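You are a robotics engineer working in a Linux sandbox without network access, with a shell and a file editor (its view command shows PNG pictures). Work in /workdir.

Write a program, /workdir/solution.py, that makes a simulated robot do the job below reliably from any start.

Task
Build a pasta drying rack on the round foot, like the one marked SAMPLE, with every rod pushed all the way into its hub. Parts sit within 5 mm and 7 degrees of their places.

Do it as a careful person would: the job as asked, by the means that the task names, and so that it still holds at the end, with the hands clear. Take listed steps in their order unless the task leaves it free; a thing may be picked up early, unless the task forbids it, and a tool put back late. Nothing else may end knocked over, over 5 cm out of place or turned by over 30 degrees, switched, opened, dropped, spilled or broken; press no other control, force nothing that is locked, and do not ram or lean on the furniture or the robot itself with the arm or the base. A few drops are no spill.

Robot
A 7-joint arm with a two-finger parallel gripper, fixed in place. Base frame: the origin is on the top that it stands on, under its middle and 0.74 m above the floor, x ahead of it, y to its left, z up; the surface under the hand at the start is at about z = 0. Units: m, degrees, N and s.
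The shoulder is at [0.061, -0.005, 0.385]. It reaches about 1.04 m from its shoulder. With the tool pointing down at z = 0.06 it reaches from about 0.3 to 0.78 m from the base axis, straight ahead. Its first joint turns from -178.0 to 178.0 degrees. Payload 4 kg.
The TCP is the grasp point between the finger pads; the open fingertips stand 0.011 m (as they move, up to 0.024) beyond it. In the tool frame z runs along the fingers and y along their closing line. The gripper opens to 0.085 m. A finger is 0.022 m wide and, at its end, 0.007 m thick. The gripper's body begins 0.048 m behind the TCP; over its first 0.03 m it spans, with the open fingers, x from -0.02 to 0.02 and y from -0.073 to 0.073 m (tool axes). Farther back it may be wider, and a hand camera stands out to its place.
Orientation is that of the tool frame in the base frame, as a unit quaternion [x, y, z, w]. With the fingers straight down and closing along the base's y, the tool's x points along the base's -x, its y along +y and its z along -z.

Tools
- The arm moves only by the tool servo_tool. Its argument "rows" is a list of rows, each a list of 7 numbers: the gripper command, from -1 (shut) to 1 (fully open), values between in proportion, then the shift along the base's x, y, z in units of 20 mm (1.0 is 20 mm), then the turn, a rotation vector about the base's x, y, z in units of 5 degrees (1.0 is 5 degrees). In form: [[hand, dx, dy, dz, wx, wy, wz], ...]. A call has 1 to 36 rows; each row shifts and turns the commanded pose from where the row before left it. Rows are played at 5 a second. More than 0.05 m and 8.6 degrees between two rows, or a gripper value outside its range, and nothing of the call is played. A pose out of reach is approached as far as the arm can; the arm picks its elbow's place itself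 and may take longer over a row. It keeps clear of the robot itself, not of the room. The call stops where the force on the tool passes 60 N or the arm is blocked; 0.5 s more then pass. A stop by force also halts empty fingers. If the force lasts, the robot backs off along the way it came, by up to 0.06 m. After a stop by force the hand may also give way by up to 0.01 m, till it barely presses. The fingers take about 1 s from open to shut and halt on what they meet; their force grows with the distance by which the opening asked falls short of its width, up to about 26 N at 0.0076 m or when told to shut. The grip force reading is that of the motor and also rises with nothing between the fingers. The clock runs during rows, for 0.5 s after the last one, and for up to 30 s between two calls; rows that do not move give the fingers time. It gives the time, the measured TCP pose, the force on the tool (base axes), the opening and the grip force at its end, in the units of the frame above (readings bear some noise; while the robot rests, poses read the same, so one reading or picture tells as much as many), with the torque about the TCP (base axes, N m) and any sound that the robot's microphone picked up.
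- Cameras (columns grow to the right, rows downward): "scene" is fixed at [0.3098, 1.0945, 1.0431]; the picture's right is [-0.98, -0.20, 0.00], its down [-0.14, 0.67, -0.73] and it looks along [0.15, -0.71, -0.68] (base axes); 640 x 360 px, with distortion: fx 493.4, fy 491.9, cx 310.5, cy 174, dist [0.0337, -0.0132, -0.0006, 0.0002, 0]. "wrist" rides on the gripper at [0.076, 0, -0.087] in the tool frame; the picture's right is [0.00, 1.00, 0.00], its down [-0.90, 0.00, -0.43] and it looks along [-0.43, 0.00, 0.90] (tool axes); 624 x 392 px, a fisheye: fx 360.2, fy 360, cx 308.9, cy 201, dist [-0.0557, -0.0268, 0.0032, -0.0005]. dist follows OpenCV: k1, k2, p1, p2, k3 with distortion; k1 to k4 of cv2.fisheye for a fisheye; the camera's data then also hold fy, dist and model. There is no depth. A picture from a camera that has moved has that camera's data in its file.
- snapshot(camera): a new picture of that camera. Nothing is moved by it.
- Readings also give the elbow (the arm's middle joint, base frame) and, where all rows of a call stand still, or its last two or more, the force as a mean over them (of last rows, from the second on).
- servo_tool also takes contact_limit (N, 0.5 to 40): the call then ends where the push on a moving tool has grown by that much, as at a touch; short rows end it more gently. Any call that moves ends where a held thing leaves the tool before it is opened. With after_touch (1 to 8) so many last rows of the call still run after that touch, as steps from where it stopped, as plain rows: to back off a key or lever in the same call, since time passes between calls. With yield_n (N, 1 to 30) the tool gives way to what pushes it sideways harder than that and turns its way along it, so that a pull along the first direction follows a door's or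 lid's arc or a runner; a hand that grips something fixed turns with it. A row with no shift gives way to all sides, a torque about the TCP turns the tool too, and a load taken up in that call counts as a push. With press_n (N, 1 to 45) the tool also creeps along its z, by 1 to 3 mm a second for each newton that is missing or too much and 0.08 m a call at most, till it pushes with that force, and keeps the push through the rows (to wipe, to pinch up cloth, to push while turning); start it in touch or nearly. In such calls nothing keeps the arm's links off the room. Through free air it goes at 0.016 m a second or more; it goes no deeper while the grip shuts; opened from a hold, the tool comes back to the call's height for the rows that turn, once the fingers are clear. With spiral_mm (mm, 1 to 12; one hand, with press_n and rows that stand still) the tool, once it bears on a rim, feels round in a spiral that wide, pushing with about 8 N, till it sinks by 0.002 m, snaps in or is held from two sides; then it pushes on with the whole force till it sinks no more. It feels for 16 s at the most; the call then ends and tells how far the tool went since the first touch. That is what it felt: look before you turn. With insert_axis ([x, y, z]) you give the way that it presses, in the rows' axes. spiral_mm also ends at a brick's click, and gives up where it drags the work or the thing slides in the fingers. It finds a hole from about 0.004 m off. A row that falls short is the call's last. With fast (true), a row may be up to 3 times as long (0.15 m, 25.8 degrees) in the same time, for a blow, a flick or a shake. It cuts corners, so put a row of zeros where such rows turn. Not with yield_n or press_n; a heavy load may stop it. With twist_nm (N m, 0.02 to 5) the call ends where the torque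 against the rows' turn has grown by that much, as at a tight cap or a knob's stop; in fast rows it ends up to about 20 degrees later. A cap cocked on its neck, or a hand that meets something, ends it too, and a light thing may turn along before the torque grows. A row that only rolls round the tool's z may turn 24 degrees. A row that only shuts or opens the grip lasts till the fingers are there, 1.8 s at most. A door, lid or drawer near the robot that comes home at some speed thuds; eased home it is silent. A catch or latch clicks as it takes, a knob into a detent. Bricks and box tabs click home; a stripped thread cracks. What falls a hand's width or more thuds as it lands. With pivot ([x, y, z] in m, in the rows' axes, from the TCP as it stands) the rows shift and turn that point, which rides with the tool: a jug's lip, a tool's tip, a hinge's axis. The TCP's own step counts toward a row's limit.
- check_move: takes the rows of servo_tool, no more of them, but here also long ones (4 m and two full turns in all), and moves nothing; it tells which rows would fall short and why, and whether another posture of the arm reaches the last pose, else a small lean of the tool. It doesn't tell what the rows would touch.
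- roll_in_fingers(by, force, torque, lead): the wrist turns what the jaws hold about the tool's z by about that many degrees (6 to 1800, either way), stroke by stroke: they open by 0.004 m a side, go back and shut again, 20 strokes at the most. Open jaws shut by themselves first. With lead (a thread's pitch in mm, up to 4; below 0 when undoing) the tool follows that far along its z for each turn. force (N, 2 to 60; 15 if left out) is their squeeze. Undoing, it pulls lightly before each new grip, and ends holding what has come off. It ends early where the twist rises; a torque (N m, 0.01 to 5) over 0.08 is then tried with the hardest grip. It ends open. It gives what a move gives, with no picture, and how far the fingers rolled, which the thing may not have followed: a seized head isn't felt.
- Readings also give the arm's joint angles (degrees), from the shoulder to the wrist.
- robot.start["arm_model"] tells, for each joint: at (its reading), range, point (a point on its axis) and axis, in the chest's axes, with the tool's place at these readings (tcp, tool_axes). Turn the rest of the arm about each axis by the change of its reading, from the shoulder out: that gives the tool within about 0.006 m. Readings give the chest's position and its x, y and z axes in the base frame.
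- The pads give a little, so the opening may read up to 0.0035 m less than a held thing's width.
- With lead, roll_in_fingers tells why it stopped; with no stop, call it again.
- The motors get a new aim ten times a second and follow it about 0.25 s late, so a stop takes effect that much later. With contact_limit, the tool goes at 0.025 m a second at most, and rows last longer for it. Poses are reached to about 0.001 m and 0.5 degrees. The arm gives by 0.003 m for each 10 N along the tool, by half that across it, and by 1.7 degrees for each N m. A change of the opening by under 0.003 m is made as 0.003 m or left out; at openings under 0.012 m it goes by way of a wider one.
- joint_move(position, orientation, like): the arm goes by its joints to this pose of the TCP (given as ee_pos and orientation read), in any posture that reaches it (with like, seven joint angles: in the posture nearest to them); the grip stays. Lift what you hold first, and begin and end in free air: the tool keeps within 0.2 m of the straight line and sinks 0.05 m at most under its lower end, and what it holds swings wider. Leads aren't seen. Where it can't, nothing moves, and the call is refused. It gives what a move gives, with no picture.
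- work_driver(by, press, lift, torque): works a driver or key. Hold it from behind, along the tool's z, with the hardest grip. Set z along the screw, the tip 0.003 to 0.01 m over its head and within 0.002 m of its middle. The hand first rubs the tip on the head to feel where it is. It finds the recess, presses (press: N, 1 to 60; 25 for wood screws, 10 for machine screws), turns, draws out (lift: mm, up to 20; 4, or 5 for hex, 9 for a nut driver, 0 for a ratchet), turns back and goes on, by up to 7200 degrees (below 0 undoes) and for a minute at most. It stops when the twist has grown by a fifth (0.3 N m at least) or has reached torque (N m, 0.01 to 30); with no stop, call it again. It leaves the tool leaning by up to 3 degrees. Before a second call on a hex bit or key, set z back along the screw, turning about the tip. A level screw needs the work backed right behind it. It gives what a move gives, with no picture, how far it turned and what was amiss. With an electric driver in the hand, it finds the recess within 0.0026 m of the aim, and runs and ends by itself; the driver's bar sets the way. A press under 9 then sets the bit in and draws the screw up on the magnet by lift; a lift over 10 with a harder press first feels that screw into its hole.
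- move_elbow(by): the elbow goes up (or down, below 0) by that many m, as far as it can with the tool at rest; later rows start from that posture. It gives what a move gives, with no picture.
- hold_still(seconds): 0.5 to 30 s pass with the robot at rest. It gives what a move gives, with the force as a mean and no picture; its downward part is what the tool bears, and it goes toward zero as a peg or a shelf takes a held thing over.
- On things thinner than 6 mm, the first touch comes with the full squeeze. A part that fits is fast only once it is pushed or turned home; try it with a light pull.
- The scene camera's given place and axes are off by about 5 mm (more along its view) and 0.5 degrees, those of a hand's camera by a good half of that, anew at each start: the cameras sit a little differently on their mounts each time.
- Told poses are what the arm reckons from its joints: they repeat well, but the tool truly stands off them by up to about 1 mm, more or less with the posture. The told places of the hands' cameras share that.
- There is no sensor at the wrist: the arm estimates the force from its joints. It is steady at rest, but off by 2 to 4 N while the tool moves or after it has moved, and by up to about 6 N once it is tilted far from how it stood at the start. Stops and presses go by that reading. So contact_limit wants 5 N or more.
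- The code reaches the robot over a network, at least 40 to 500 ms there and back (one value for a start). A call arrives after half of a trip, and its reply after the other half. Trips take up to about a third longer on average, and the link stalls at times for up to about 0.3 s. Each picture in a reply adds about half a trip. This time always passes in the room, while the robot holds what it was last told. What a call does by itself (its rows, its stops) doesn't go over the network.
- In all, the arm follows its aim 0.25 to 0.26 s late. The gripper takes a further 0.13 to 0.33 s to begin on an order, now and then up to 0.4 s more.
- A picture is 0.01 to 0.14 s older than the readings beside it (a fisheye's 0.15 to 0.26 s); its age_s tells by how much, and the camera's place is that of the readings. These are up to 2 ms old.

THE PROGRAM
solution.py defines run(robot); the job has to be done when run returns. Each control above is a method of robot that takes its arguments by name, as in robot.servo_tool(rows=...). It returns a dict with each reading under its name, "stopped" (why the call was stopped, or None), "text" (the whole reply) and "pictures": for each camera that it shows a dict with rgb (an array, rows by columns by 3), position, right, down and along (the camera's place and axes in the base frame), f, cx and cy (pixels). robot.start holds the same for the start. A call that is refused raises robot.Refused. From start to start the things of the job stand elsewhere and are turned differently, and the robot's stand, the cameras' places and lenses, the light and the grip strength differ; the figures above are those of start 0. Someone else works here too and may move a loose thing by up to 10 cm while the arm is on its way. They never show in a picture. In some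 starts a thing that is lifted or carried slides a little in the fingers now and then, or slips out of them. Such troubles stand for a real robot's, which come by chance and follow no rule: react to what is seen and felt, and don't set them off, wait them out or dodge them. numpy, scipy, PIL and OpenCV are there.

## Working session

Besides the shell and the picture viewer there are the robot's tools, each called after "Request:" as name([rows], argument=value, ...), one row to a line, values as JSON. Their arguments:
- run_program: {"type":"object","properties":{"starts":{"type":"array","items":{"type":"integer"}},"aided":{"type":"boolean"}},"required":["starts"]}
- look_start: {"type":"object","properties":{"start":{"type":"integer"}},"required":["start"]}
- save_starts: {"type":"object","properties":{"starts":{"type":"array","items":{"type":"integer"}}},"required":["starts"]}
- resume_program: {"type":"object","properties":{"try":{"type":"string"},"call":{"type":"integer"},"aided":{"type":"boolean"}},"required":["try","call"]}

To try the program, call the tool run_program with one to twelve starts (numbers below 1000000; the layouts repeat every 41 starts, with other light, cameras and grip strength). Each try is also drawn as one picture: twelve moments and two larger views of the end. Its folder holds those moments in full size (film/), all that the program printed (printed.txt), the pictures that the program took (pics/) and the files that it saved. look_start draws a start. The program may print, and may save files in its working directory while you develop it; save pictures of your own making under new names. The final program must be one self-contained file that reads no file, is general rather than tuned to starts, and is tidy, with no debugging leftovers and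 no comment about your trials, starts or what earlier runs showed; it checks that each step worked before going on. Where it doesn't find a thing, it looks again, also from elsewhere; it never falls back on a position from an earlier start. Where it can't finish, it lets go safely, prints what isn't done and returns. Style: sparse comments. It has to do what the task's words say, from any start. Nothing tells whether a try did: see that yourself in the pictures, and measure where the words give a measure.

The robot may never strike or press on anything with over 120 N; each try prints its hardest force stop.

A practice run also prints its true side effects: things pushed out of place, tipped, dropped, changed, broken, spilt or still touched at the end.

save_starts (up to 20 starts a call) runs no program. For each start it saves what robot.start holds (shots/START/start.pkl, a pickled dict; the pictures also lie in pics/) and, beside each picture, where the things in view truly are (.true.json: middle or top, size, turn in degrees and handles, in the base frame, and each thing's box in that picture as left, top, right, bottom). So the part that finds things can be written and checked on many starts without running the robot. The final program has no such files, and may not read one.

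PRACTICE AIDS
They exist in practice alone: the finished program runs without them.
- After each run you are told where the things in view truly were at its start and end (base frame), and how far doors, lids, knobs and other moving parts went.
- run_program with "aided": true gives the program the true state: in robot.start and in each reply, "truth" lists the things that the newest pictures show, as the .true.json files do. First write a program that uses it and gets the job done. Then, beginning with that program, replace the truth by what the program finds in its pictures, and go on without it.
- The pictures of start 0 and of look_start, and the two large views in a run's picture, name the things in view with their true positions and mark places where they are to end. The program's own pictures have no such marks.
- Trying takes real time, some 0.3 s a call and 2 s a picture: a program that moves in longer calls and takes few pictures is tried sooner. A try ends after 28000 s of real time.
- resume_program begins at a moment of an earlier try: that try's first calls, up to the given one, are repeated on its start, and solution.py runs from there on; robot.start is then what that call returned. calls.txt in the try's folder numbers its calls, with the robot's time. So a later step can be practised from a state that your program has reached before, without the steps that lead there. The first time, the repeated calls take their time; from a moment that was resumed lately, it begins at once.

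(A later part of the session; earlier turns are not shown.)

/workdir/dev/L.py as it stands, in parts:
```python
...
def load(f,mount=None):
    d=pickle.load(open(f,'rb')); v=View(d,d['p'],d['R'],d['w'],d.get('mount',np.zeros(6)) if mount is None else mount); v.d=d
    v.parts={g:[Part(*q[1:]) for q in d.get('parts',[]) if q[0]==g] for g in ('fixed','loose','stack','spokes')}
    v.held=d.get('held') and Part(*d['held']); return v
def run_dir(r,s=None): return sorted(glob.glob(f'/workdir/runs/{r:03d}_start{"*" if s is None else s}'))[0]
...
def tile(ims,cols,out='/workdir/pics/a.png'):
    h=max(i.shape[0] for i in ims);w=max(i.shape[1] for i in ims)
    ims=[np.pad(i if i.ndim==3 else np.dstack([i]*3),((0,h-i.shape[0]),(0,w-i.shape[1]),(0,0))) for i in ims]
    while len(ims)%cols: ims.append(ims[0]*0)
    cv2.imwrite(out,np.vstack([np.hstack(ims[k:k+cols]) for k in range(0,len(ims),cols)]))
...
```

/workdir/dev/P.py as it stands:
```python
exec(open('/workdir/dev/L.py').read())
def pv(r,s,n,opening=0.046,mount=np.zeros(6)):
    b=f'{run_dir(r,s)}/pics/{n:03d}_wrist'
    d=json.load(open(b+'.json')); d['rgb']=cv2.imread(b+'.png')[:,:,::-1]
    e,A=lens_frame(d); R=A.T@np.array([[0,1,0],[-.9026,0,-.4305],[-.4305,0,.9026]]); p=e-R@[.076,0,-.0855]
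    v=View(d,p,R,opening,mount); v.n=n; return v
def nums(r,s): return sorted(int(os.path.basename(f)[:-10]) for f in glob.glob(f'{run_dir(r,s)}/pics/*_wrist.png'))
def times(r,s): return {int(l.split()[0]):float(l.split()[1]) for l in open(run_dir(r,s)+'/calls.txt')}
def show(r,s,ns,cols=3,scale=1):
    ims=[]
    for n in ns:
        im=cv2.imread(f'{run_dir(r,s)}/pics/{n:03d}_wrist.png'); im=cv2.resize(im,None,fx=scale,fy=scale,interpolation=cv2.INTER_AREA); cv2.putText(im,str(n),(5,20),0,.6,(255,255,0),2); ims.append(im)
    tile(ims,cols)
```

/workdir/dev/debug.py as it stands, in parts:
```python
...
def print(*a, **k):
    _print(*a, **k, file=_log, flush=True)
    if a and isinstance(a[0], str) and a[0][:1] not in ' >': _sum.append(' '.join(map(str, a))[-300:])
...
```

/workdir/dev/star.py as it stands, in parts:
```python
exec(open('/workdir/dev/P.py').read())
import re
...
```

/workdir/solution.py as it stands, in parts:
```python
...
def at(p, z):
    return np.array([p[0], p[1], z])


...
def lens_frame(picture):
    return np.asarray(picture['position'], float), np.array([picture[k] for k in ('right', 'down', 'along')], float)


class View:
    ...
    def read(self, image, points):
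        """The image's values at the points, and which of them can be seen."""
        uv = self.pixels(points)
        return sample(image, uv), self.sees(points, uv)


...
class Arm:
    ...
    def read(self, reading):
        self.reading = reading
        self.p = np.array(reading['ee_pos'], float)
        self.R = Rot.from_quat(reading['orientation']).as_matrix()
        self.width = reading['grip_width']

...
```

View /workdir/pics/a.png

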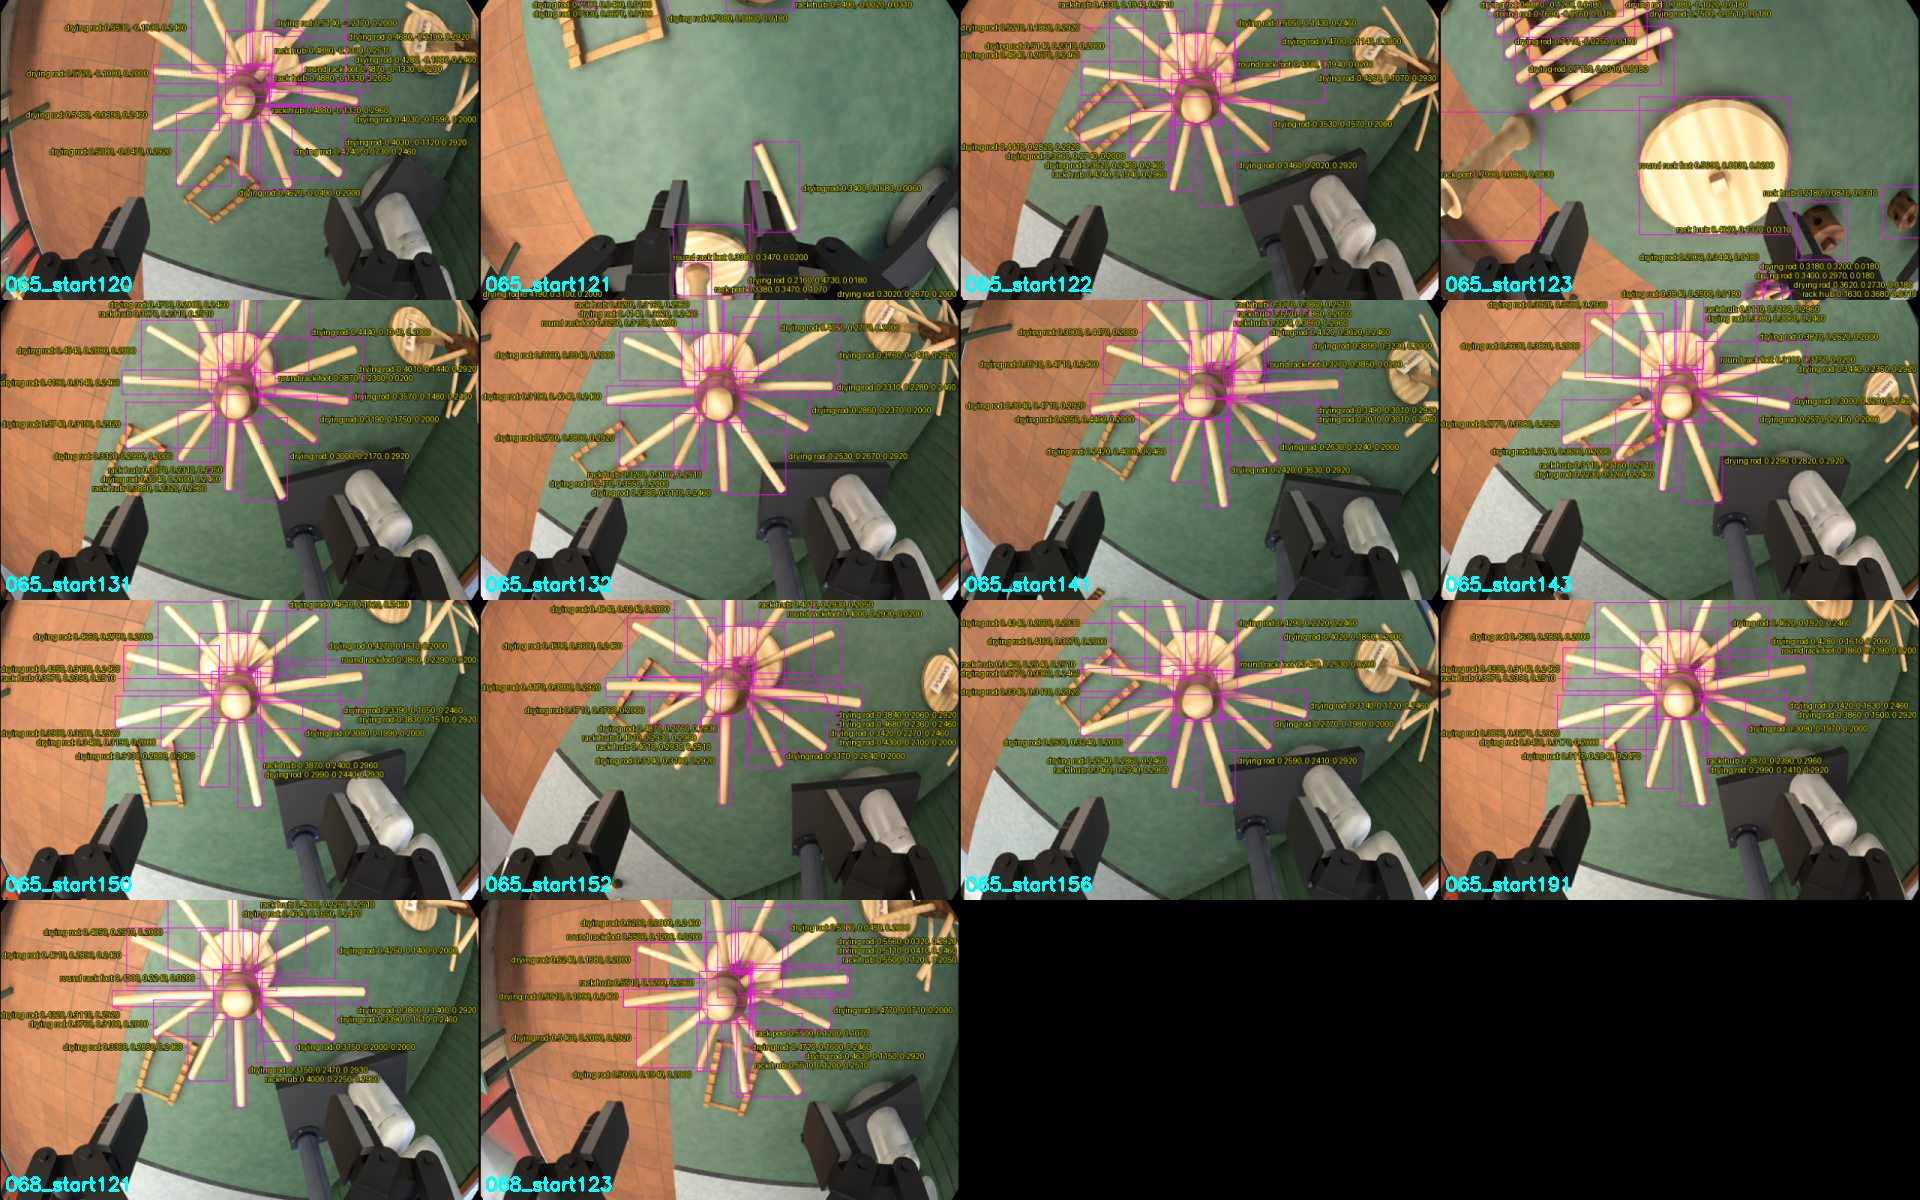

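Request:
run_program(starts=[164,162,182,124,125,126,127,128,129,130,133,134])

```text
start 164: the program ran to its end; ended at 1201 s after 648 calls; force stops 0; side effects: none; picture: runs/069_start164/film.png
truly, at the start (base frame, m): round rack foot middle [0.569, 0.084, 0.02], turned 127.0 degrees; rack post middle [0.799, 0.087, 0.083], turned -57.0 degrees; rack hub middle [0.163, 0.368, 0.031], turned -126.0 degrees; drying rod middle [0.807, -0.126, 0.018], turned 127.0 degrees; drying rod middle [0.789, -0.102, 0.018], turned 127.0 degrees; drying rod middle [0.769, -0.076, 0.018], turned 127.0 degrees; drying rod middle [0.75, -0.05, 0.018], turned 127.0 degrees; rack hub middle [0.218, 0.081, 0.031], turned 21.0 degrees; drying rod middle [0.731, -0.025, 0.018], turned 127.0 degrees; drying rod middle [0.712, 0.001, 0.018], turned 127.0 degrees; drying rod middle [0.383, 0.25, 0.018], turned 133.0 degrees; drying rod middle [0.362, 0.274, 0.018], turned 133.0 degrees; rack hub middle [0.402, 0.132, 0.031], turned 47.0 degrees; drying rod middle [0.34, 0.297, 0.018], turned 133.0 degrees; drying rod middle [0.318, 0.32, 0.018], turned 133.0 degrees; drying rod middle [0.296, 0.344, 0.018], turned 133.0 degrees
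truly, at the end (base frame, m): round rack foot middle [0.535, 0.121, 0.02], turned 124.0 degrees; rack post middle [0.535, 0.121, 0.107], turned 34.0 degrees; rack hub middle [0.536, 0.121, 0.296], turned -87.0 degrees; drying rod middle [0.624, 0.128, 0.292], turned -85.0 degrees; drying rod middle [0.542, 0.033, 0.293], turned -175.0 degrees; drying rod middle [0.456, 0.16, 0.246], turned 65.0 degrees; drying rod middle [0.496, 0.042, 0.246], turned 155.0 degrees; rack hub middle [0.535, 0.121, 0.251], turned 63.0 degrees; drying rod middle [0.585, 0.049, 0.2], turned -145.0 degrees; drying rod middle [0.462, 0.073, 0.2], turned 124.0 degrees; drying rod middle [0.609, 0.17, 0.2], turned -57.0 degrees; drying rod middle [0.486, 0.195, 0.2], turned 35.0 degrees; rack hub middle [0.535, 0.121, 0.205], turned 34.0 degrees; drying rod middle [0.575, 0.2, 0.246], turned -26.0 degrees; drying rod middle [0.615, 0.083, 0.246], turned -116.0 degrees; drying rod middle [0.53, 0.209, 0.292], turned 4.0 degrees
Setback: the post does not sit on its peg.
The rack is built.

start 162: the program ran to its end; ended at 1311 s after 652 calls; force stops 0; side effects: none; picture: runs/069_start162/film.png
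truly, at the start (base frame, m): round rack foot middle [0.23, 0.168, 0.02], turned 12.0 degrees; rack post middle [0.5, 0.342, 0.083], turned 29.0 degrees; rack hub middle [0.47, 0.107, 0.031], turned 120.0 degrees; drying rod middle [0.755, 0.05, 0.018], turned 143.0 degrees; drying rod middle [0.731, 0.068, 0.018], turned 143.0 degrees; drying rod middle [0.705, 0.087, 0.018], turned 143.0 degrees; drying rod middle [0.68, 0.106, 0.018], turned 143.0 degrees; rack hub middle [0.307, 0.327, 0.031], turned 75.0 degrees; drying rod middle [0.654, 0.125, 0.018], turned 143.0 degrees; drying rod middle [0.628, 0.144, 0.018], turned 143.0 degrees; drying rod middle [0.263, 0.43, 0.018], turned 139.0 degrees; drying rod middle [0.239, 0.451, 0.018], turned 139.0 degrees; rack hub middle [0.381, 0.387, 0.031], turned 107.0 degrees; drying rod middle [0.215, 0.472, 0.018], turned 139.0 degrees; drying rod middle [0.19, 0.493, 0.018], turned 139.0 degrees; drying rod middle [0.166, 0.514, 0.018], turned 139.0 degrees
truly, at the end (base frame, m): round rack foot middle [0.401, 0.225, 0.02], turned 16.0 degrees; rack post middle [0.401, 0.225, 0.107], turned 16.0 degrees; rack hub middle [0.401, 0.226, 0.205], turned 106.0 degrees; drying rod middle [0.316, 0.247, 0.293], turned 77.0 degrees; drying rod middle [0.424, 0.311, 0.292], turned -14.0 degrees; drying rod middle [0.339, 0.287, 0.247], turned 46.0 degrees; drying rod middle [0.463, 0.289, 0.246], turned -44.0 degrees; rack hub middle [0.402, 0.226, 0.296], turned 76.0 degrees; drying rod middle [0.377, 0.311, 0.2], turned 16.0 degrees; drying rod middle [0.486, 0.25, 0.2], turned -72.0 degrees; drying rod middle [0.316, 0.202, 0.2], turned 105.0 degrees; drying rod middle [0.426, 0.141, 0.2], turned -164.0 degrees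; rack hub middle [0.401, 0.226, 0.251], turned 136.0 degrees; drying rod middle [0.34, 0.162, 0.246], turned 136.0 degrees; drying rod middle [0.465, 0.165, 0.246], turned -134.0 degrees; drying rod middle [0.38, 0.14, 0.293], turned 166.0 degrees
The rack is built.

start 182: the program ran to its end; ended at 1171 s after 621 calls; force stops 0; side effects: none; picture: runs/069_start182/film.png
truly, at the start (base frame, m): round rack foot middle [0.327, 0.385, 0.02], turned 42.0 degrees; rack post middle [0.468, 0.208, 0.083], turned 134.0 degrees; rack hub middle [0.059, 0.417, 0.031], turned -108.0 degrees; drying rod middle [0.63, 0.269, 0.018], turned 139.0 degrees; drying rod middle [0.607, 0.289, 0.018], turned 139.0 degrees; drying rod middle [0.583, 0.31, 0.018], turned 139.0 degrees; drying rod middle [0.559, 0.331, 0.018], turned 139.0 degrees; rack hub middle [0.301, 0.195, 0.031], turned -115.0 degrees; drying rod middle [0.535, 0.352, 0.018], turned 139.0 degrees; drying rod middle [0.511, 0.373, 0.018], turned 139.0 degrees; drying rod middle [0.169, 0.597, 0.018], turned 152.0 degrees; drying rod middle [0.141, 0.612, 0.018], turned 152.0 degrees; rack hub middle [0.337, 0.581, 0.031], turned -177.0 degrees; drying rod middle [0.113, 0.627, 0.018], turned 152.0 degrees; drying rod middle [0.084, 0.642, 0.018], turned 152.0 degrees; drying rod middle [0.056, 0.657, 0.018], turned 152.0 degrees
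truly, at the end (base frame, m): round rack foot middle [0.328, 0.385, 0.02], turned 43.0 degrees; rack post middle [0.328, 0.385, 0.107], turned 133.0 degrees; rack hub middle [0.328, 0.386, 0.296], turned -77.0 degrees; drying rod middle [0.412, 0.36, 0.246], turned -108.0 degrees; drying rod middle [0.243, 0.412, 0.246], turned 73.0 degrees; drying rod middle [0.353, 0.47, 0.246], turned -16.0 degrees; drying rod middle [0.267, 0.45, 0.2], turned 44.0 degrees; rack hub middle [0.328, 0.386, 0.205], turned -47.0 degrees; drying rod middle [0.263, 0.325, 0.2], turned 134.0 degrees; drying rod middle [0.392, 0.446, 0.2], turned -45.0 degrees; drying rod middle [0.388, 0.322, 0.2], turned -137.0 degrees; drying rod middle [0.302, 0.301, 0.246], turned 164.0 degrees; rack hub middle [0.328, 0.386, 0.251], turned -107.0 degrees; drying rod middle [0.308, 0.472, 0.293], turned 13.0 degrees; drying rod middle [0.348, 0.3, 0.292], turned -167.0 degrees; drying rod middle [0.242, 0.367, 0.292], turned 103.0 degrees
The rack is built.

start 124: the program ran to its end; ended at 1019 s after 590 calls; force stops 0; side effects: none; picture: runs/069_start124/film.png
truly, at the start (base frame, m): round rack foot middle [0.387, -0.076, 0.02], turned 114.0 degrees; rack post middle [0.337, -0.271, 0.083], turned -19.0 degrees; rack hub middle [0.634, -0.057, 0.031], turned -29.0 degrees; drying rod middle [0.583, -0.396, 0.018], turned 104.0 degrees; drying rod middle [0.575, -0.367, 0.018], turned 104.0 degrees; drying rod middle [0.568, -0.336, 0.018], turned 104.0 degrees; drying rod middle [0.56, -0.304, 0.018], turned 104.0 degrees; rack hub middle [0.542, -0.057, 0.031], turned -160.0 degrees; drying rod middle [0.553, -0.273, 0.018], turned 104.0 degrees;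 drying rod middle [0.545, -0.242, 0.018], turned 104.0 degrees; drying rod middle [0.516, 0.167, 0.018], turned 121.0 degrees; drying rod middle [0.5, 0.194, 0.018], turned 121.0 degrees; rack hub middle [0.337, 0.079, 0.031], turned 38.0 degrees; drying rod middle [0.483, 0.222, 0.018], turned 121.0 degrees; drying rod middle [0.466, 0.249, 0.018], turned 121.0 degrees; drying rod middle [0.45, 0.276, 0.018], turned 121.0 degrees
truly, at the end (base frame, m): round rack foot middle [0.431, -0.135, 0.02], turned 110.0 degrees; rack post middle [0.431, -0.135, 0.107], turned 20.0 degrees; rack hub middle [0.432, -0.136, 0.251], turned -40.0 degrees; drying rod middle [0.375, -0.204, 0.246], turned 140.0 degrees; drying rod middle [0.488, -0.068, 0.246], turned -39.0 degrees; drying rod middle [0.463, -0.218, 0.2], turned -157.0 degrees; drying rod middle [0.4, -0.053, 0.2], turned 22.0 degrees; rack hub middle [0.432, -0.136, 0.205], turned -160.0 degrees; drying rod middle [0.349, -0.168, 0.2], turned 112.0 degrees; drying rod middle [0.514, -0.105, 0.2], turned -70.0 degrees; drying rod middle [0.364, -0.08, 0.246], turned 50.0 degrees; drying rod middle [0.5, -0.192, 0.246], turned -129.0 degrees; rack hub middle [0.432, -0.136, 0.296], turned -100.0 degrees; drying rod middle [0.446, -0.049, 0.292], turned -10.0 degrees; drying rod middle [0.418, -0.224, 0.292], turned 172.0 degrees; drying rod middle [0.345, -0.122, 0.292], turned 81.0 degrees
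The rack is built.

start 125: the program ran to its end; ended at 1525 s after 751 calls; force stops 0; side effects: none; picture: runs/069_start125/film.png
truly, at the start (base frame, m): round rack foot middle [0.535, -0.095, 0.02], turned 119.0 degrees; rack post middle [0.387, -0.299, 0.083], turned -174.0 degrees; rack hub middle [0.228, 0.108, 0.031], turned -103.0 degrees; drying rod middle [0.516, -0.522, 0.018], turned 72.0 degrees; drying rod middle [0.525, -0.493, 0.018], turned 72.0 degrees; drying rod middle [0.535, -0.463, 0.018], turned 72.0 degrees; drying rod middle [0.545, -0.432, 0.018], turned 72.0 degrees; rack hub middle [0.336, -0.081, 0.031], turned 155.0 degrees; drying rod middle [0.554, -0.402, 0.018], turned 72.0 degrees; drying rod middle [0.564, -0.371, 0.018], turned 72.0 degrees; drying rod middle [0.546, 0.166, 0.018], turned 106.0 degrees; drying rod middle [0.538, 0.197, 0.018], turned 106.0 degrees; rack hub middle [0.665, 0.041, 0.031], turned 78.0 degrees; drying rod middle [0.529, 0.227, 0.018], turned 106.0 degrees; drying rod middle [0.52, 0.258, 0.018], turned 106.0 degrees; drying rod middle [0.512, 0.289, 0.018], turned 106.0 degrees
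truly, at the end (base frame, m): round rack foot middle [0.535, -0.095, 0.02], turned 120.0 degrees; rack hub middle [0.536, -0.095, 0.296], turned -1.0 degrees; drying rod middle [0.624, -0.095, 0.292], turned -90.0 degrees; drying rod middle [0.535, -0.183, 0.292], turned -180.0 degrees; drying rod middle [0.613, -0.137, 0.246], turned -116.0 degrees; drying rod middle [0.491, -0.171, 0.246], turned 146.0 degrees; rack hub middle [0.536, -0.095, 0.251], turned -121.0 degrees; drying rod middle [0.58, -0.171, 0.2], turned -149.0 degrees; drying rod middle [0.459, -0.139, 0.2], turned 121.0 degrees; drying rod middle [0.612, -0.051, 0.2], turned -60.0 degrees; drying rod middle [0.491, -0.019, 0.2], turned 30.0 degrees; drying rod middle [0.58, -0.018, 0.246], turned -29.0 degrees; drying rod middle [0.46, -0.051, 0.246], turned 60.0 degrees; drying rod middle [0.535, -0.006, 0.292], turned 0.0 degrees; drying rod middle [0.448, -0.093, 0.292], turned 89.0 degrees; rack knob middle [0.536, -0.095, 0.332], turned 119.0 degrees
Setback: the rod slid in the fingers.
Setback: the rod slid in the fingers.
Setback: the rod slipped out of the fingers.
Setback: the rod slid in the fingers.
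The rack is built.

start 126: the program ran to its end; ended at 1144 s after 623 calls; force stops 0; side effects: none; picture: runs/069_start126/film.png
truly, at the start (base frame, m): round rack foot middle [0.431, -0.029, 0.02], turned 96.0 degrees; rack post middle [0.585, -0.102, 0.083], turned -140.0 degrees; rack hub middle [0.623, 0.016, 0.031], turned 21.0 degrees; drying rod middle [0.592, -0.419, 0.018], turned 106.0 degrees; drying rod middle [0.584, -0.39, 0.018], turned 106.0 degrees; drying rod middle [0.575, -0.359, 0.018], turned 106.0 degrees; drying rod middle [0.566, -0.329, 0.018], turned 106.0 degrees; rack hub middle [0.407, 0.127, 0.031], turned 136.0 degrees; drying rod middle [0.557, -0.298, 0.018], turned 106.0 degrees; drying rod middle [0.548, -0.267, 0.018], turned 106.0 degrees; drying rod middle [0.571, 0.221, 0.018], turned 107.0 degrees; drying rod middle [0.561, 0.252, 0.018], turned 107.0 degrees; rack hub middle [0.329, 0.325, 0.031], turned -17.0 degrees; drying rod middle [0.552, 0.282, 0.018], turned 107.0 degrees; drying rod middle [0.542, 0.313, 0.018], turned 107.0 degrees; drying rod middle [0.532, 0.343, 0.018], turned 107.0 degrees
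truly, at the end (base frame, m): round rack foot middle [0.432, -0.03, 0.02], turned 96.0 degrees; rack post middle [0.432, -0.03, 0.107], turned -174.0 degrees; rack hub middle [0.433, -0.029, 0.251], turned 36.0 degrees; drying rod middle [0.513, -0.067, 0.293], turned 66.0 degrees; drying rod middle [0.397, -0.11, 0.293], turned 157.0 degrees; drying rod middle [0.485, -0.1, 0.246], turned -141.0 degrees; drying rod middle [0.504, 0.022, 0.246], turned -54.0 degrees; rack hub middle [0.432, -0.029, 0.205], turned -174.0 degrees; drying rod middle [0.425, 0.059, 0.2], turned 5.0 degrees; drying rod middle [0.52, -0.02, 0.2], turned 100.0 degrees; drying rod middle [0.344, -0.037, 0.2], turned 94.0 degrees; drying rod middle [0.442, -0.117, 0.2], turned -174.0 degrees; rack hub middle [0.433, -0.029, 0.296], turned -24.0 degrees; drying rod middle [0.361, -0.082, 0.246], turned 127.0 degrees; drying rod middle [0.381, 0.042, 0.246], turned 36.0 degrees; drying rod middle [0.47, 0.051, 0.292], turned -24.0 degrees
Setback: the rod slipped out of the fingers.
Setback: a rod did not go into its hole.
The rack is built.

start 127: the program ran to its end; ended at 1283 s after 682 calls; force stops 0; side effects: none; picture: runs/069_start127/film.png
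truly, at the start (base frame, m): round rack foot middle [0.488, 0.166, 0.02], turned -51.0 degrees; rack post middle [0.523, -0.032, 0.083], turned -163.0 degrees; rack hub middle [0.608, 0.277, 0.031], turned -141.0 degrees; drying rod middle [0.689, -0.213, 0.018], turned 131.0 degrees; drying rod middle [0.669, -0.19, 0.018], turned 131.0 degrees; drying rod middle [0.648, -0.166, 0.018], turned 131.0 degrees; drying rod middle [0.627, -0.142, 0.018], turned 131.0 degrees; rack hub middle [0.207, 0.417, 0.031], turned 49.0 degrees; drying rod middle [0.606, -0.118, 0.018], turned 131.0 degrees; drying rod middle [0.585, -0.094, 0.018], turned 131.0 degrees; drying rod middle [0.423, 0.345, 0.018], turned 122.0 degrees; drying rod middle [0.406, 0.372, 0.018], turned 122.0 degrees; rack hub middle [0.285, 0.139, 0.031], turned -19.0 degrees; drying rod middle [0.389, 0.399, 0.018], turned 122.0 degrees; drying rod middle [0.372, 0.427, 0.018], turned 122.0 degrees; drying rod middle [0.356, 0.454, 0.018], turned 122.0 degrees
truly, at the end (base frame, m): round rack foot middle [0.488, 0.165, 0.02], turned -51.0 degrees; rack post middle [0.488, 0.165, 0.107], turned -141.0 degrees; rack hub middle [0.488, 0.165, 0.205], turned -141.0 degrees; drying rod middle [0.576, 0.179, 0.292], turned -80.0 degrees; drying rod middle [0.402, 0.152, 0.293], turned 100.0 degrees; drying rod middle [0.503, 0.079, 0.292], turned -170.0 degrees; drying rod middle [0.571, 0.133, 0.246], turned -110.0 degrees; rack hub middle [0.489, 0.166, 0.296], turned 98.0 degrees; drying rod middle [0.457, 0.083, 0.246], turned 159.0 degrees; drying rod middle [0.542, 0.096, 0.2], turned -142.0 degrees; drying rod middle [0.557, 0.221, 0.2], turned -52.0 degrees; drying rod middle [0.419,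 0.11, 0.2], turned 128.0 degrees; rack hub middle [0.489, 0.166, 0.251], turned -22.0 degrees; drying rod middle [0.433, 0.234, 0.2], turned 40.0 degrees; drying rod middle [0.521, 0.248, 0.246], turned -21.0 degrees; drying rod middle [0.406, 0.197, 0.246], turned 69.0 degrees
Setback: the rod slid in the fingers.
Setback: the rod slid in the fingers.
Setback: the rod slid in the fingers.
Setback: the rod slid in the fingers.
The rack is built.

start 128: the program ran to its end; ended at 1545 s after 696 calls; force stops 0; side effects: none; picture: runs/069_start128/film.png
truly, at the start (base frame, m): round rack foot middle [0.275, 0.102, 0.02], turned -169.0 degrees; rack post middle [0.672, 0.036, 0.083], turned -66.0 degrees; rack hub middle [0.563, 0.154, 0.031], turned -52.0 degrees; drying rod middle [0.604, -0.134, 0.018], turned 131.0 degrees; drying rod middle [0.584, -0.111, 0.018], turned 131.0 degrees; drying rod middle [0.564, -0.087, 0.018], turned 131.0 degrees; drying rod middle [0.543, -0.063, 0.018], turned 131.0 degrees; rack hub middle [0.158, 0.24, 0.031], turned 133.0 degrees; drying rod middle [0.522, -0.038, 0.018], turned 131.0 degrees; drying rod middle [0.501, -0.014, 0.018], turned 131.0 degrees; drying rod middle [0.216, 0.429, 0.018], turned 91.0 degrees; drying rod middle [0.215, 0.461, 0.018], turned 91.0 degrees; rack hub middle [0.264, 0.336, 0.031], turned 116.0 degrees; drying rod middle [0.215, 0.493, 0.018], turned 91.0 degrees; drying rod middle [0.214, 0.525, 0.018], turned 91.0 degrees; drying rod middle [0.213, 0.557, 0.018], turned 91.0 degrees
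truly, at the end (base frame, m): round rack foot middle [0.43, 0.166, 0.02], turned -175.0 degrees; rack post middle [0.43, 0.166, 0.107], turned -86.0 degrees; rack hub middle [0.43, 0.166, 0.205], turned -86.0 degrees; drying rod middle [0.38, 0.239, 0.246], turned 35.0 degrees; drying rod middle [0.504, 0.216, 0.246], turned -57.0 degrees; drying rod middle [0.437, 0.079, 0.2], turned -175.0 degrees; drying rod middle [0.422, 0.255, 0.2], turned 6.0 degrees; rack hub middle [0.43, 0.167, 0.296], turned 154.0 degrees; drying rod middle [0.342, 0.159, 0.2], turned 95.0 degrees; drying rod middle [0.518, 0.175, 0.2], turned -82.0 degrees; drying rod middle [0.358, 0.116, 0.246], turned 125.0 degrees; drying rod middle [0.481, 0.094, 0.246], turned -145.0 degrees; rack hub middle [0.431, 0.167, 0.251], turned 124.0 degrees; drying rod middle [0.466, 0.248, 0.292], turned -22.0 degrees; drying rod middle [0.394, 0.087, 0.292], turned -25.0 degrees; drying rod middle [0.35, 0.204, 0.292], turned -115.0 degrees
Setback: a rod did not go into its hole.
Setback: a rod did not go into its hole.
Setback: a rod did not go into its hole.
The rack is built.

start 129: the program ran to its end; ended at 985 s after 550 calls; force stops 0; side effects: none; picture: runs/069_start129/film.png
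truly, at the start (base frame, m): round rack foot middle [0.445, 0.338, 0.02], turned -130.0 degrees; rack post middle [0.366, 0.181, 0.083], turned -84.0 degrees; rack hub middle [0.172, 0.261, 0.031], turned 76.0 degrees; drying rod middle [0.679, 0.167, 0.018], turned 125.0 degrees; drying rod middle [0.662, 0.192, 0.018], turned 125.0 degrees; drying rod middle [0.644, 0.218, 0.018], turned 125.0 degrees; drying rod middle [0.626, 0.245, 0.018], turned 125.0 degrees; rack hub middle [0.247, 0.197, 0.031], turned 37.0 degrees; drying rod middle [0.607, 0.271, 0.018], turned 125.0 degrees; drying rod middle [0.589, 0.297, 0.018], turned 125.0 degrees; drying rod middle [0.315, 0.52, 0.018], turned 161.0 degrees; drying rod middle [0.285, 0.53, 0.018], turned 161.0 degrees; rack hub middle [0.1, 0.414, 0.031], turned 145.0 degrees; drying rod middle [0.255, 0.54, 0.018], turned 161.0 degrees; drying rod middle [0.224, 0.551, 0.018], turned 161.0 degrees; drying rod middle [0.194, 0.561, 0.018], turned 161.0 degrees
truly, at the end (base frame, m): round rack foot middle [0.445, 0.338, 0.02], turned -131.0 degrees; rack post middle [0.445, 0.338, 0.107], turned -41.0 degrees; rack hub middle [0.446, 0.338, 0.251], turned 79.0 degrees; drying rod middle [0.417, 0.422, 0.292], turned 18.0 degrees; drying rod middle [0.359, 0.354, 0.246], turned 81.0 degrees; drying rod middle [0.461, 0.425, 0.246], turned -10.0 degrees; drying rod middle [0.378, 0.395, 0.2], turned 51.0 degrees; rack hub middle [0.445, 0.339, 0.205], turned 49.0 degrees; drying rod middle [0.388, 0.272, 0.2], turned 140.0 degrees; drying rod middle [0.503, 0.405, 0.2], turned -41.0 degrees; drying rod middle [0.513, 0.282, 0.2], turned -130.0 degrees; drying rod middle [0.429, 0.252, 0.246], turned 170.0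 degrees; rack hub middle [0.446, 0.338, 0.296], turned -161.0 degrees; drying rod middle [0.532, 0.322, 0.246], turned -101.0 degrees; drying rod middle [0.474, 0.254, 0.292], turned -162.0 degrees; drying rod middle [0.363, 0.309, 0.293], turned 110.0 degrees
The rack is built.

start 130: the program ran to its end; ended at 1009 s after 537 calls; force stops 0; side effects: none; picture: runs/069_start130/film.png
truly, at the start (base frame, m): round rack foot middle [0.516, -0.03, 0.02], turned 92.0 degrees; rack post middle [0.381, 0.067, 0.083], turned -105.0 degrees; rack hub middle [0.458, -0.17, 0.031], turned 110.0 degrees; drying rod middle [0.536, -0.41, 0.018], turned 88.0 degrees; drying rod middle [0.536, -0.379, 0.018], turned 88.0 degrees; drying rod middle [0.537, -0.347, 0.018], turned 88.0 degrees; drying rod middle [0.538, -0.315, 0.018], turned 88.0 degrees; rack hub middle [0.458, 0.112, 0.031], turned 96.0 degrees; drying rod middle [0.539, -0.283, 0.018], turned 88.0 degrees; drying rod middle [0.54, -0.251, 0.018], turned 88.0 degrees; drying rod middle [0.626, 0.162, 0.018], turned 110.0 degrees; drying rod middle [0.615, 0.192, 0.018], turned 110.0 degrees; rack hub middle [0.43, 0.3, 0.031], turned 37.0 degrees; drying rod middle [0.604, 0.223, 0.018], turned 110.0 degrees; drying rod middle [0.593, 0.253, 0.018], turned 110.0 degrees; drying rod middle [0.582, 0.283, 0.018], turned 110.0 degrees
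truly, at the end (base frame, m): round rack foot middle [0.516, -0.03, 0.02], turned 90.0 degrees; rack post middle [0.517, -0.03, 0.107], turned -180.0 degrees; rack hub middle [0.517, -0.03, 0.205], turned 90.0 degrees; drying rod middle [0.594, -0.074, 0.293], turned -119.0 degrees; drying rod middle [0.44, 0.013, 0.292], turned 62.0 degrees; drying rod middle [0.561, -0.107, 0.247], turned -150.0 degrees; drying rod middle [0.441, -0.075, 0.246], turned 121.0 degrees; rack hub middle [0.517, -0.03, 0.251], turned 120.0 degrees; drying rod middle [0.517, -0.118, 0.2], turned -179.0 degrees; drying rod middle [0.605, -0.03, 0.2], turned -91.0 degrees; drying rod middle [0.428, -0.03, 0.2], turned 89.0 degrees; drying rod middle [0.516, 0.058, 0.2], turned 1.0 degrees; rack hub middle [0.517, -0.03, 0.296], turned 60.0 degrees; drying rod middle [0.593, 0.015, 0.246], turned -60.0 degrees; drying rod middle [0.472, 0.046, 0.247], turned 30.0 degrees; drying rod middle [0.56, 0.046, 0.293], turned -29.0 degrees
Setback: the rod slid in the fingers.
The rack is built.

start 133: the program ran to its end; ended at 1230 s after 667 calls; force stops 0; side effects: none; picture: runs/069_start133/film.png
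truly, at the start (base frame, m): round rack foot middle [0.412, 0.032, 0.02], turned 4.0 degrees; rack post middle [0.379, -0.125, 0.083], turned 90.0 degrees; rack hub middle [0.569, 0.001, 0.031], turned -137.0 degrees; drying rod middle [0.504, -0.39, 0.018], turned 69.0 degrees; drying rod middle [0.514, -0.362, 0.018], turned 69.0 degrees; drying rod middle [0.526, -0.332, 0.018], turned 69.0 degrees; drying rod middle [0.537, -0.302, 0.018], turned 69.0 degrees; rack hub middle [0.353, 0.19, 0.031], turned -107.0 degrees; drying rod middle [0.549, -0.272, 0.018], turned 69.0 degrees; drying rod middle [0.56, -0.242, 0.018], turned 69.0 degrees; drying rod middle [0.545, 0.172, 0.018], turned 94.0 degrees; drying rod middle [0.543, 0.204, 0.018], turned 94.0 degrees; rack hub middle [0.276, 0.35, 0.031], turned 57.0 degrees; drying rod middle [0.54, 0.236, 0.018], turned 94.0 degrees; drying rod middle [0.538, 0.268, 0.018], turned 94.0 degrees; drying rod middle [0.536, 0.3, 0.018], turned 94.0 degrees
truly, at the end (base frame, m): round rack foot middle [0.443, 0.046, 0.02], turned -14.0 degrees; rack post middle [0.444, 0.046, 0.107], turned -14.0 degrees; rack hub middle [0.444, 0.046, 0.205], turned 166.0 degrees; drying rod middle [0.508, -0.015, 0.293], turned -134.0 degrees; drying rod middle [0.38, 0.107, 0.292], turned 47.0 degrees; drying rod middle [0.385, -0.019, 0.292], turned 140.0 degrees; drying rod middle [0.504, 0.111, 0.292], turned -42.0 degrees; rack hub middle [0.444, 0.046, 0.251], turned -164.0 degrees; drying rod middle [0.47, -0.039, 0.246], turned -162.0 degrees; drying rod middle [0.421, 0.131, 0.246], turned 16.0 degrees; drying rod middle [0.53, 0.026, 0.2], turned -103.0 degrees; drying rod middle [0.358, 0.067, 0.2], turned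 76.0 degrees; rack hub middle [0.444, 0.046, 0.296], turned 46.0 degrees; drying rod middle [0.465, 0.132, 0.2], turned -14.0 degrees; drying rod middle [0.424, -0.04, 0.2], turned 168.0 degrees; drying rod middle [0.529, 0.071, 0.246], turned -74.0 degrees
Setback: the foot slipped out of the fingers.
The rack is built.

start 134: the program ran to its end; ended at 1299 s after 683 calls; force stops 0; side effects: none; picture: runs/069_start134/film.png
truly, at the start (base frame, m): round rack foot middle [0.608, -0.089, 0.02], turned 132.0 degrees; rack post middle [0.799, -0.083, 0.083], turned -34.0 degrees; rack hub middle [0.527, 0.034, 0.031], turned 82.0 degrees; drying rod middle [0.762, -0.373, 0.018], turned 145.0 degrees; drying rod middle [0.737, -0.356, 0.018], turned 145.0 degrees; drying rod middle [0.711, -0.338, 0.018], turned 145.0 degrees; drying rod middle [0.685, -0.32, 0.018], turned 145.0 degrees; rack hub middle [0.498, -0.258, 0.031], turned -149.0 degrees; drying rod middle [0.658, -0.301, 0.018], turned 145.0 degrees; drying rod middle [0.632, -0.283, 0.018], turned 145.0 degrees; drying rod middle [0.544, 0.164, 0.018], turned 145.0 degrees; drying rod middle [0.517, 0.182, 0.018], turned 145.0 degrees; rack hub middle [0.396, -0.044, 0.031], turned 6.0 degrees; drying rod middle [0.491, 0.201, 0.018], turned 145.0 degrees; drying rod middle [0.465, 0.219, 0.018], turned 145.0 degrees; drying rod middle [0.439, 0.238, 0.018], turned 145.0 degrees
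truly, at the end (base frame, m): round rack foot middle [0.566, -0.104, 0.02], turned 138.0 degrees; rack post middle [0.567, -0.104, 0.107], turned 48.0 degrees; rack hub middle [0.567, -0.104, 0.205], turned 49.0 degrees; drying rod middle [0.595, -0.188, 0.292], turned -162.0 degrees; drying rod middle [0.481, -0.086, 0.246], turned -104.0 degrees; drying rod middle [0.585, -0.018, 0.246], turned 168.0 degrees; drying rod middle [0.501, -0.046, 0.2], turned 49.0 degrees; rack hub middle [0.567, -0.104, 0.296], turned -161.0 degrees; drying rod middle [0.508, -0.17, 0.2], turned 139.0 degrees; drying rod middle [0.626, -0.039, 0.2], turned -41.0 degrees; drying rod middle [0.634, -0.161, 0.2], turned -130.0 degrees; drying rod middle [0.549, -0.191, 0.246], turned 168.0 degrees; rack hub middle [0.567, -0.104, 0.251], turned 79.0 degrees; drying rod middle [0.653, -0.123, 0.246], turned -101.0 degrees; drying rod middle [0.54, -0.02, 0.293], turned 18.0 degrees; drying rod middle [0.484, -0.133, 0.293], turned 109.0 degrees
The rack is built.
```

```bash
cd /workdir && cmp solution.py runs/069_start164/solution.py && echo "solution.py is the one that was run"; cat > /tmp/chk.py <<'E'
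import numpy as np
# start: foot (x,y,yaw); rods (x,y,z,turn) in mm / degrees, as told after run 069
D={164:((535,121,124),"624 128 292 -85,542 33 293 -175,456 160 246 65,496 42 246 155,585 49 200 -145,462 73 200 124,609 170 200 -57,486 195 200 35,575 200 246 -26,615 83 246 -116,530 209 292 4"),
162:((401,225,16),"316 247 293 77,424 311 292 -14,339 287 247 46,463 289 246 -44,377 311 200 16,486 250 200 -72,316 202 200 105,426 141 200 -164,340 162 246 136,465 165 246 -134,380 140 293 166"),
182:((328,385,43),"412 360 246 -108,243 412 246 73,353 470 246 -16,267 450 200 44,263 325 200 134,392 446 200 -45,388 322 200 -137,302 301 246 164,308 472 293 13,348 300 292 -167,242 367 292 103"),
124:((431,-135,110),"375 -204 246 140,488 -68 246 -39,463 -218 200 -157,400 -53 200 22,349 -168 200 112,514 -105 200 -70,364 -80 246 50,500 -192 246 -129,446 -49 292 -10,418 -224 292 172,345 -122 292 81"),
125:((535,-95,120),"624 -95 292 -90,535 -183 292 -180,613 -137 246 -116,491 -171 246 146,580 -171 200 -149,459 -139 200 121,612 -51 200 -60,491 -19 200 30,580 -18 246 -29,460 -51 246 60,535 -6 292 0,448 -93 292 89"),
126:((432,-30,96),"513 -67 293 66,397 -110 293 157,485 -100 246 -141,504 22 246 -54,425 59 200 5,520 -20 200 100,344 -37 200 94,442 -117 200 -174,361 -82 246 127,381 42 246 36,470 51 292 -24"),
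127:((488,165,-51),"576 179 292 -80,402 152 293 100,503 79 292 -170,571 133 246 -110,457 83 246 159,542 96 200 -142,557 221 200 -52,419 110 200 128,433 234 200 40,521 248 246 -21,406 197 246 69"),
128:((430,166,-175),"380 239 246 35,504 216 246 -57,437 79 200 -175,422 255 200 6,342 159 200 95,518 175 200 -82,358 116 246 125,481 94 246 -145,466 248 292 -22,394 87 292 -25,350 204 292 -115"),
129:((445,338,-131),"417 422 292 18,359 354 246 81,461 425 246 -10,378 395 200 51,388 272 200 140,503 405 200 -41,513 282 200 -130,429 252 246 170,532 322 246 -101,474 254 292 -162,363 309 293 110"),
130:((516,-30,90),"594 -74 293 -119,440 13 292 62,561 -107 247 -150,441 -75 246 121,517 -118 200 -179,605 -30 200 -91,428 -30 200 89,516 58 200 1,593 15 246 -60,472 46 247 30,560 46 293 -29"),
133:((443,46,-14),"508 -15 293 -134,380 107 292 47,385 -19 292 140,504 111 292 -42,470 -39 246 -162,421 131 246 16,530 26 200 -103,358 67 200 76,465 132 200 -14,424 -40 200 168,529 71 246 -74"),
134:((566,-104,138),"595 -188 292 -162,481 -86 246 -104,585 -18 246 168,501 -46 200 49,508 -170 200 139,626 -39 200 -41,634 -161 200 -130,549 -191 246 168,653 -123 246 -101,540 -20 293 18,484 -133 293 109")}
w=lambda a,p:(a+p/2)%p-p/2
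for s,((x,y,yaw),t) in D.items():
    R=np.array([r.split() for r in t.split(',')],float); lv=np.round((R[:,2]-200)/46)
    d=R[:,:2]-[x,y]; b=np.degrees(np.arctan2(d[:,1],d[:,0])); ideal=b-w(b-yaw-30*lv,90)
    e=np.c_[d-88*np.c_[np.cos(np.radians(ideal)),np.sin(np.radians(ideal))],R[:,2]-203.5-46*lv]
    print(s,'radius %.1f-%.1f'%(np.hypot(*d.T).min(),np.hypot(*d.T).max()),'worst place %.1f mm'%np.linalg.norm(e,axis=1).max(),'worst turn %.0f'%np.abs(w(R[:,3]+90-ideal,180)).max())
E
python /tmp/chk.py; python - <<'E'
exec(open('/workdir/dev/P.py').read())
ims=[]
for s in (164,162,182,124,125,126,127,128,129,130,133,134):
    d=run_dir(69,s); im=cv2.imread(sorted(glob.glob(d+'/film/11_*'))[0]); c=json.load(open(d+'/pics/000_scene.json')); e,A=lens_frame(c)
    v=pv(69,s,nums(69,s)[-1]); P=v.p+0.18*v.R[:,2]; q=(at(P,0.2)-e)@A.T; k=im.shape[1]/640
    u=k*np.array([c['f']*q[0]/q[2]+c['cx'],c['fy']*q[1]/q[2]+c['cy']]); h=k*c['f']*0.23/q[2]; sc=150/h
    a=cv2.warpAffine(im,np.array([[sc,0,150-sc*u[0]],[0,sc,150-sc*u[1]]]),(300,300),flags=cv2.INTER_CUBIC)
    b=v.rgb[:300,150:490,::-1].astype(np.uint8); t=np.hstack([a,b]); cv2.putText(t,str(s),(5,20),0,.7,(255,255,0),2); ims.append(t)
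tile(ims,3,'/workdir/pics/ends69.png')
E
```

```text
solution.py is the one that was run
164 radius 87.4-89.3 worst place 3.8 mm worst turn 1
162 radius 87.6-89.3 worst place 3.9 mm worst turn 2
182 radius 87.0-89.3 worst place 3.9 mm worst turn 2
124 radius 86.7-89.9 worst place 4.8 mm worst turn 3
125 radius 87.0-89.2 worst place 4.4 mm worst turn 4
126 radius 87.3-89.5 worst place 4.4 mm worst turn 4
127 radius 87.0-89.3 worst place 3.9 mm worst turn 1
128 radius 86.8-89.6 worst place 4.3 mm worst turn 3
129 radius 87.0-88.9 worst place 4.2 mm worst turn 2
130 radius 87.3-89.6 worst place 3.8 mm worst turn 2
133 radius 87.1-89.6 worst place 5.0 mm worst turn 4
134 radius 86.9-89.1 worst place 4.8 mm worst turn 2
```

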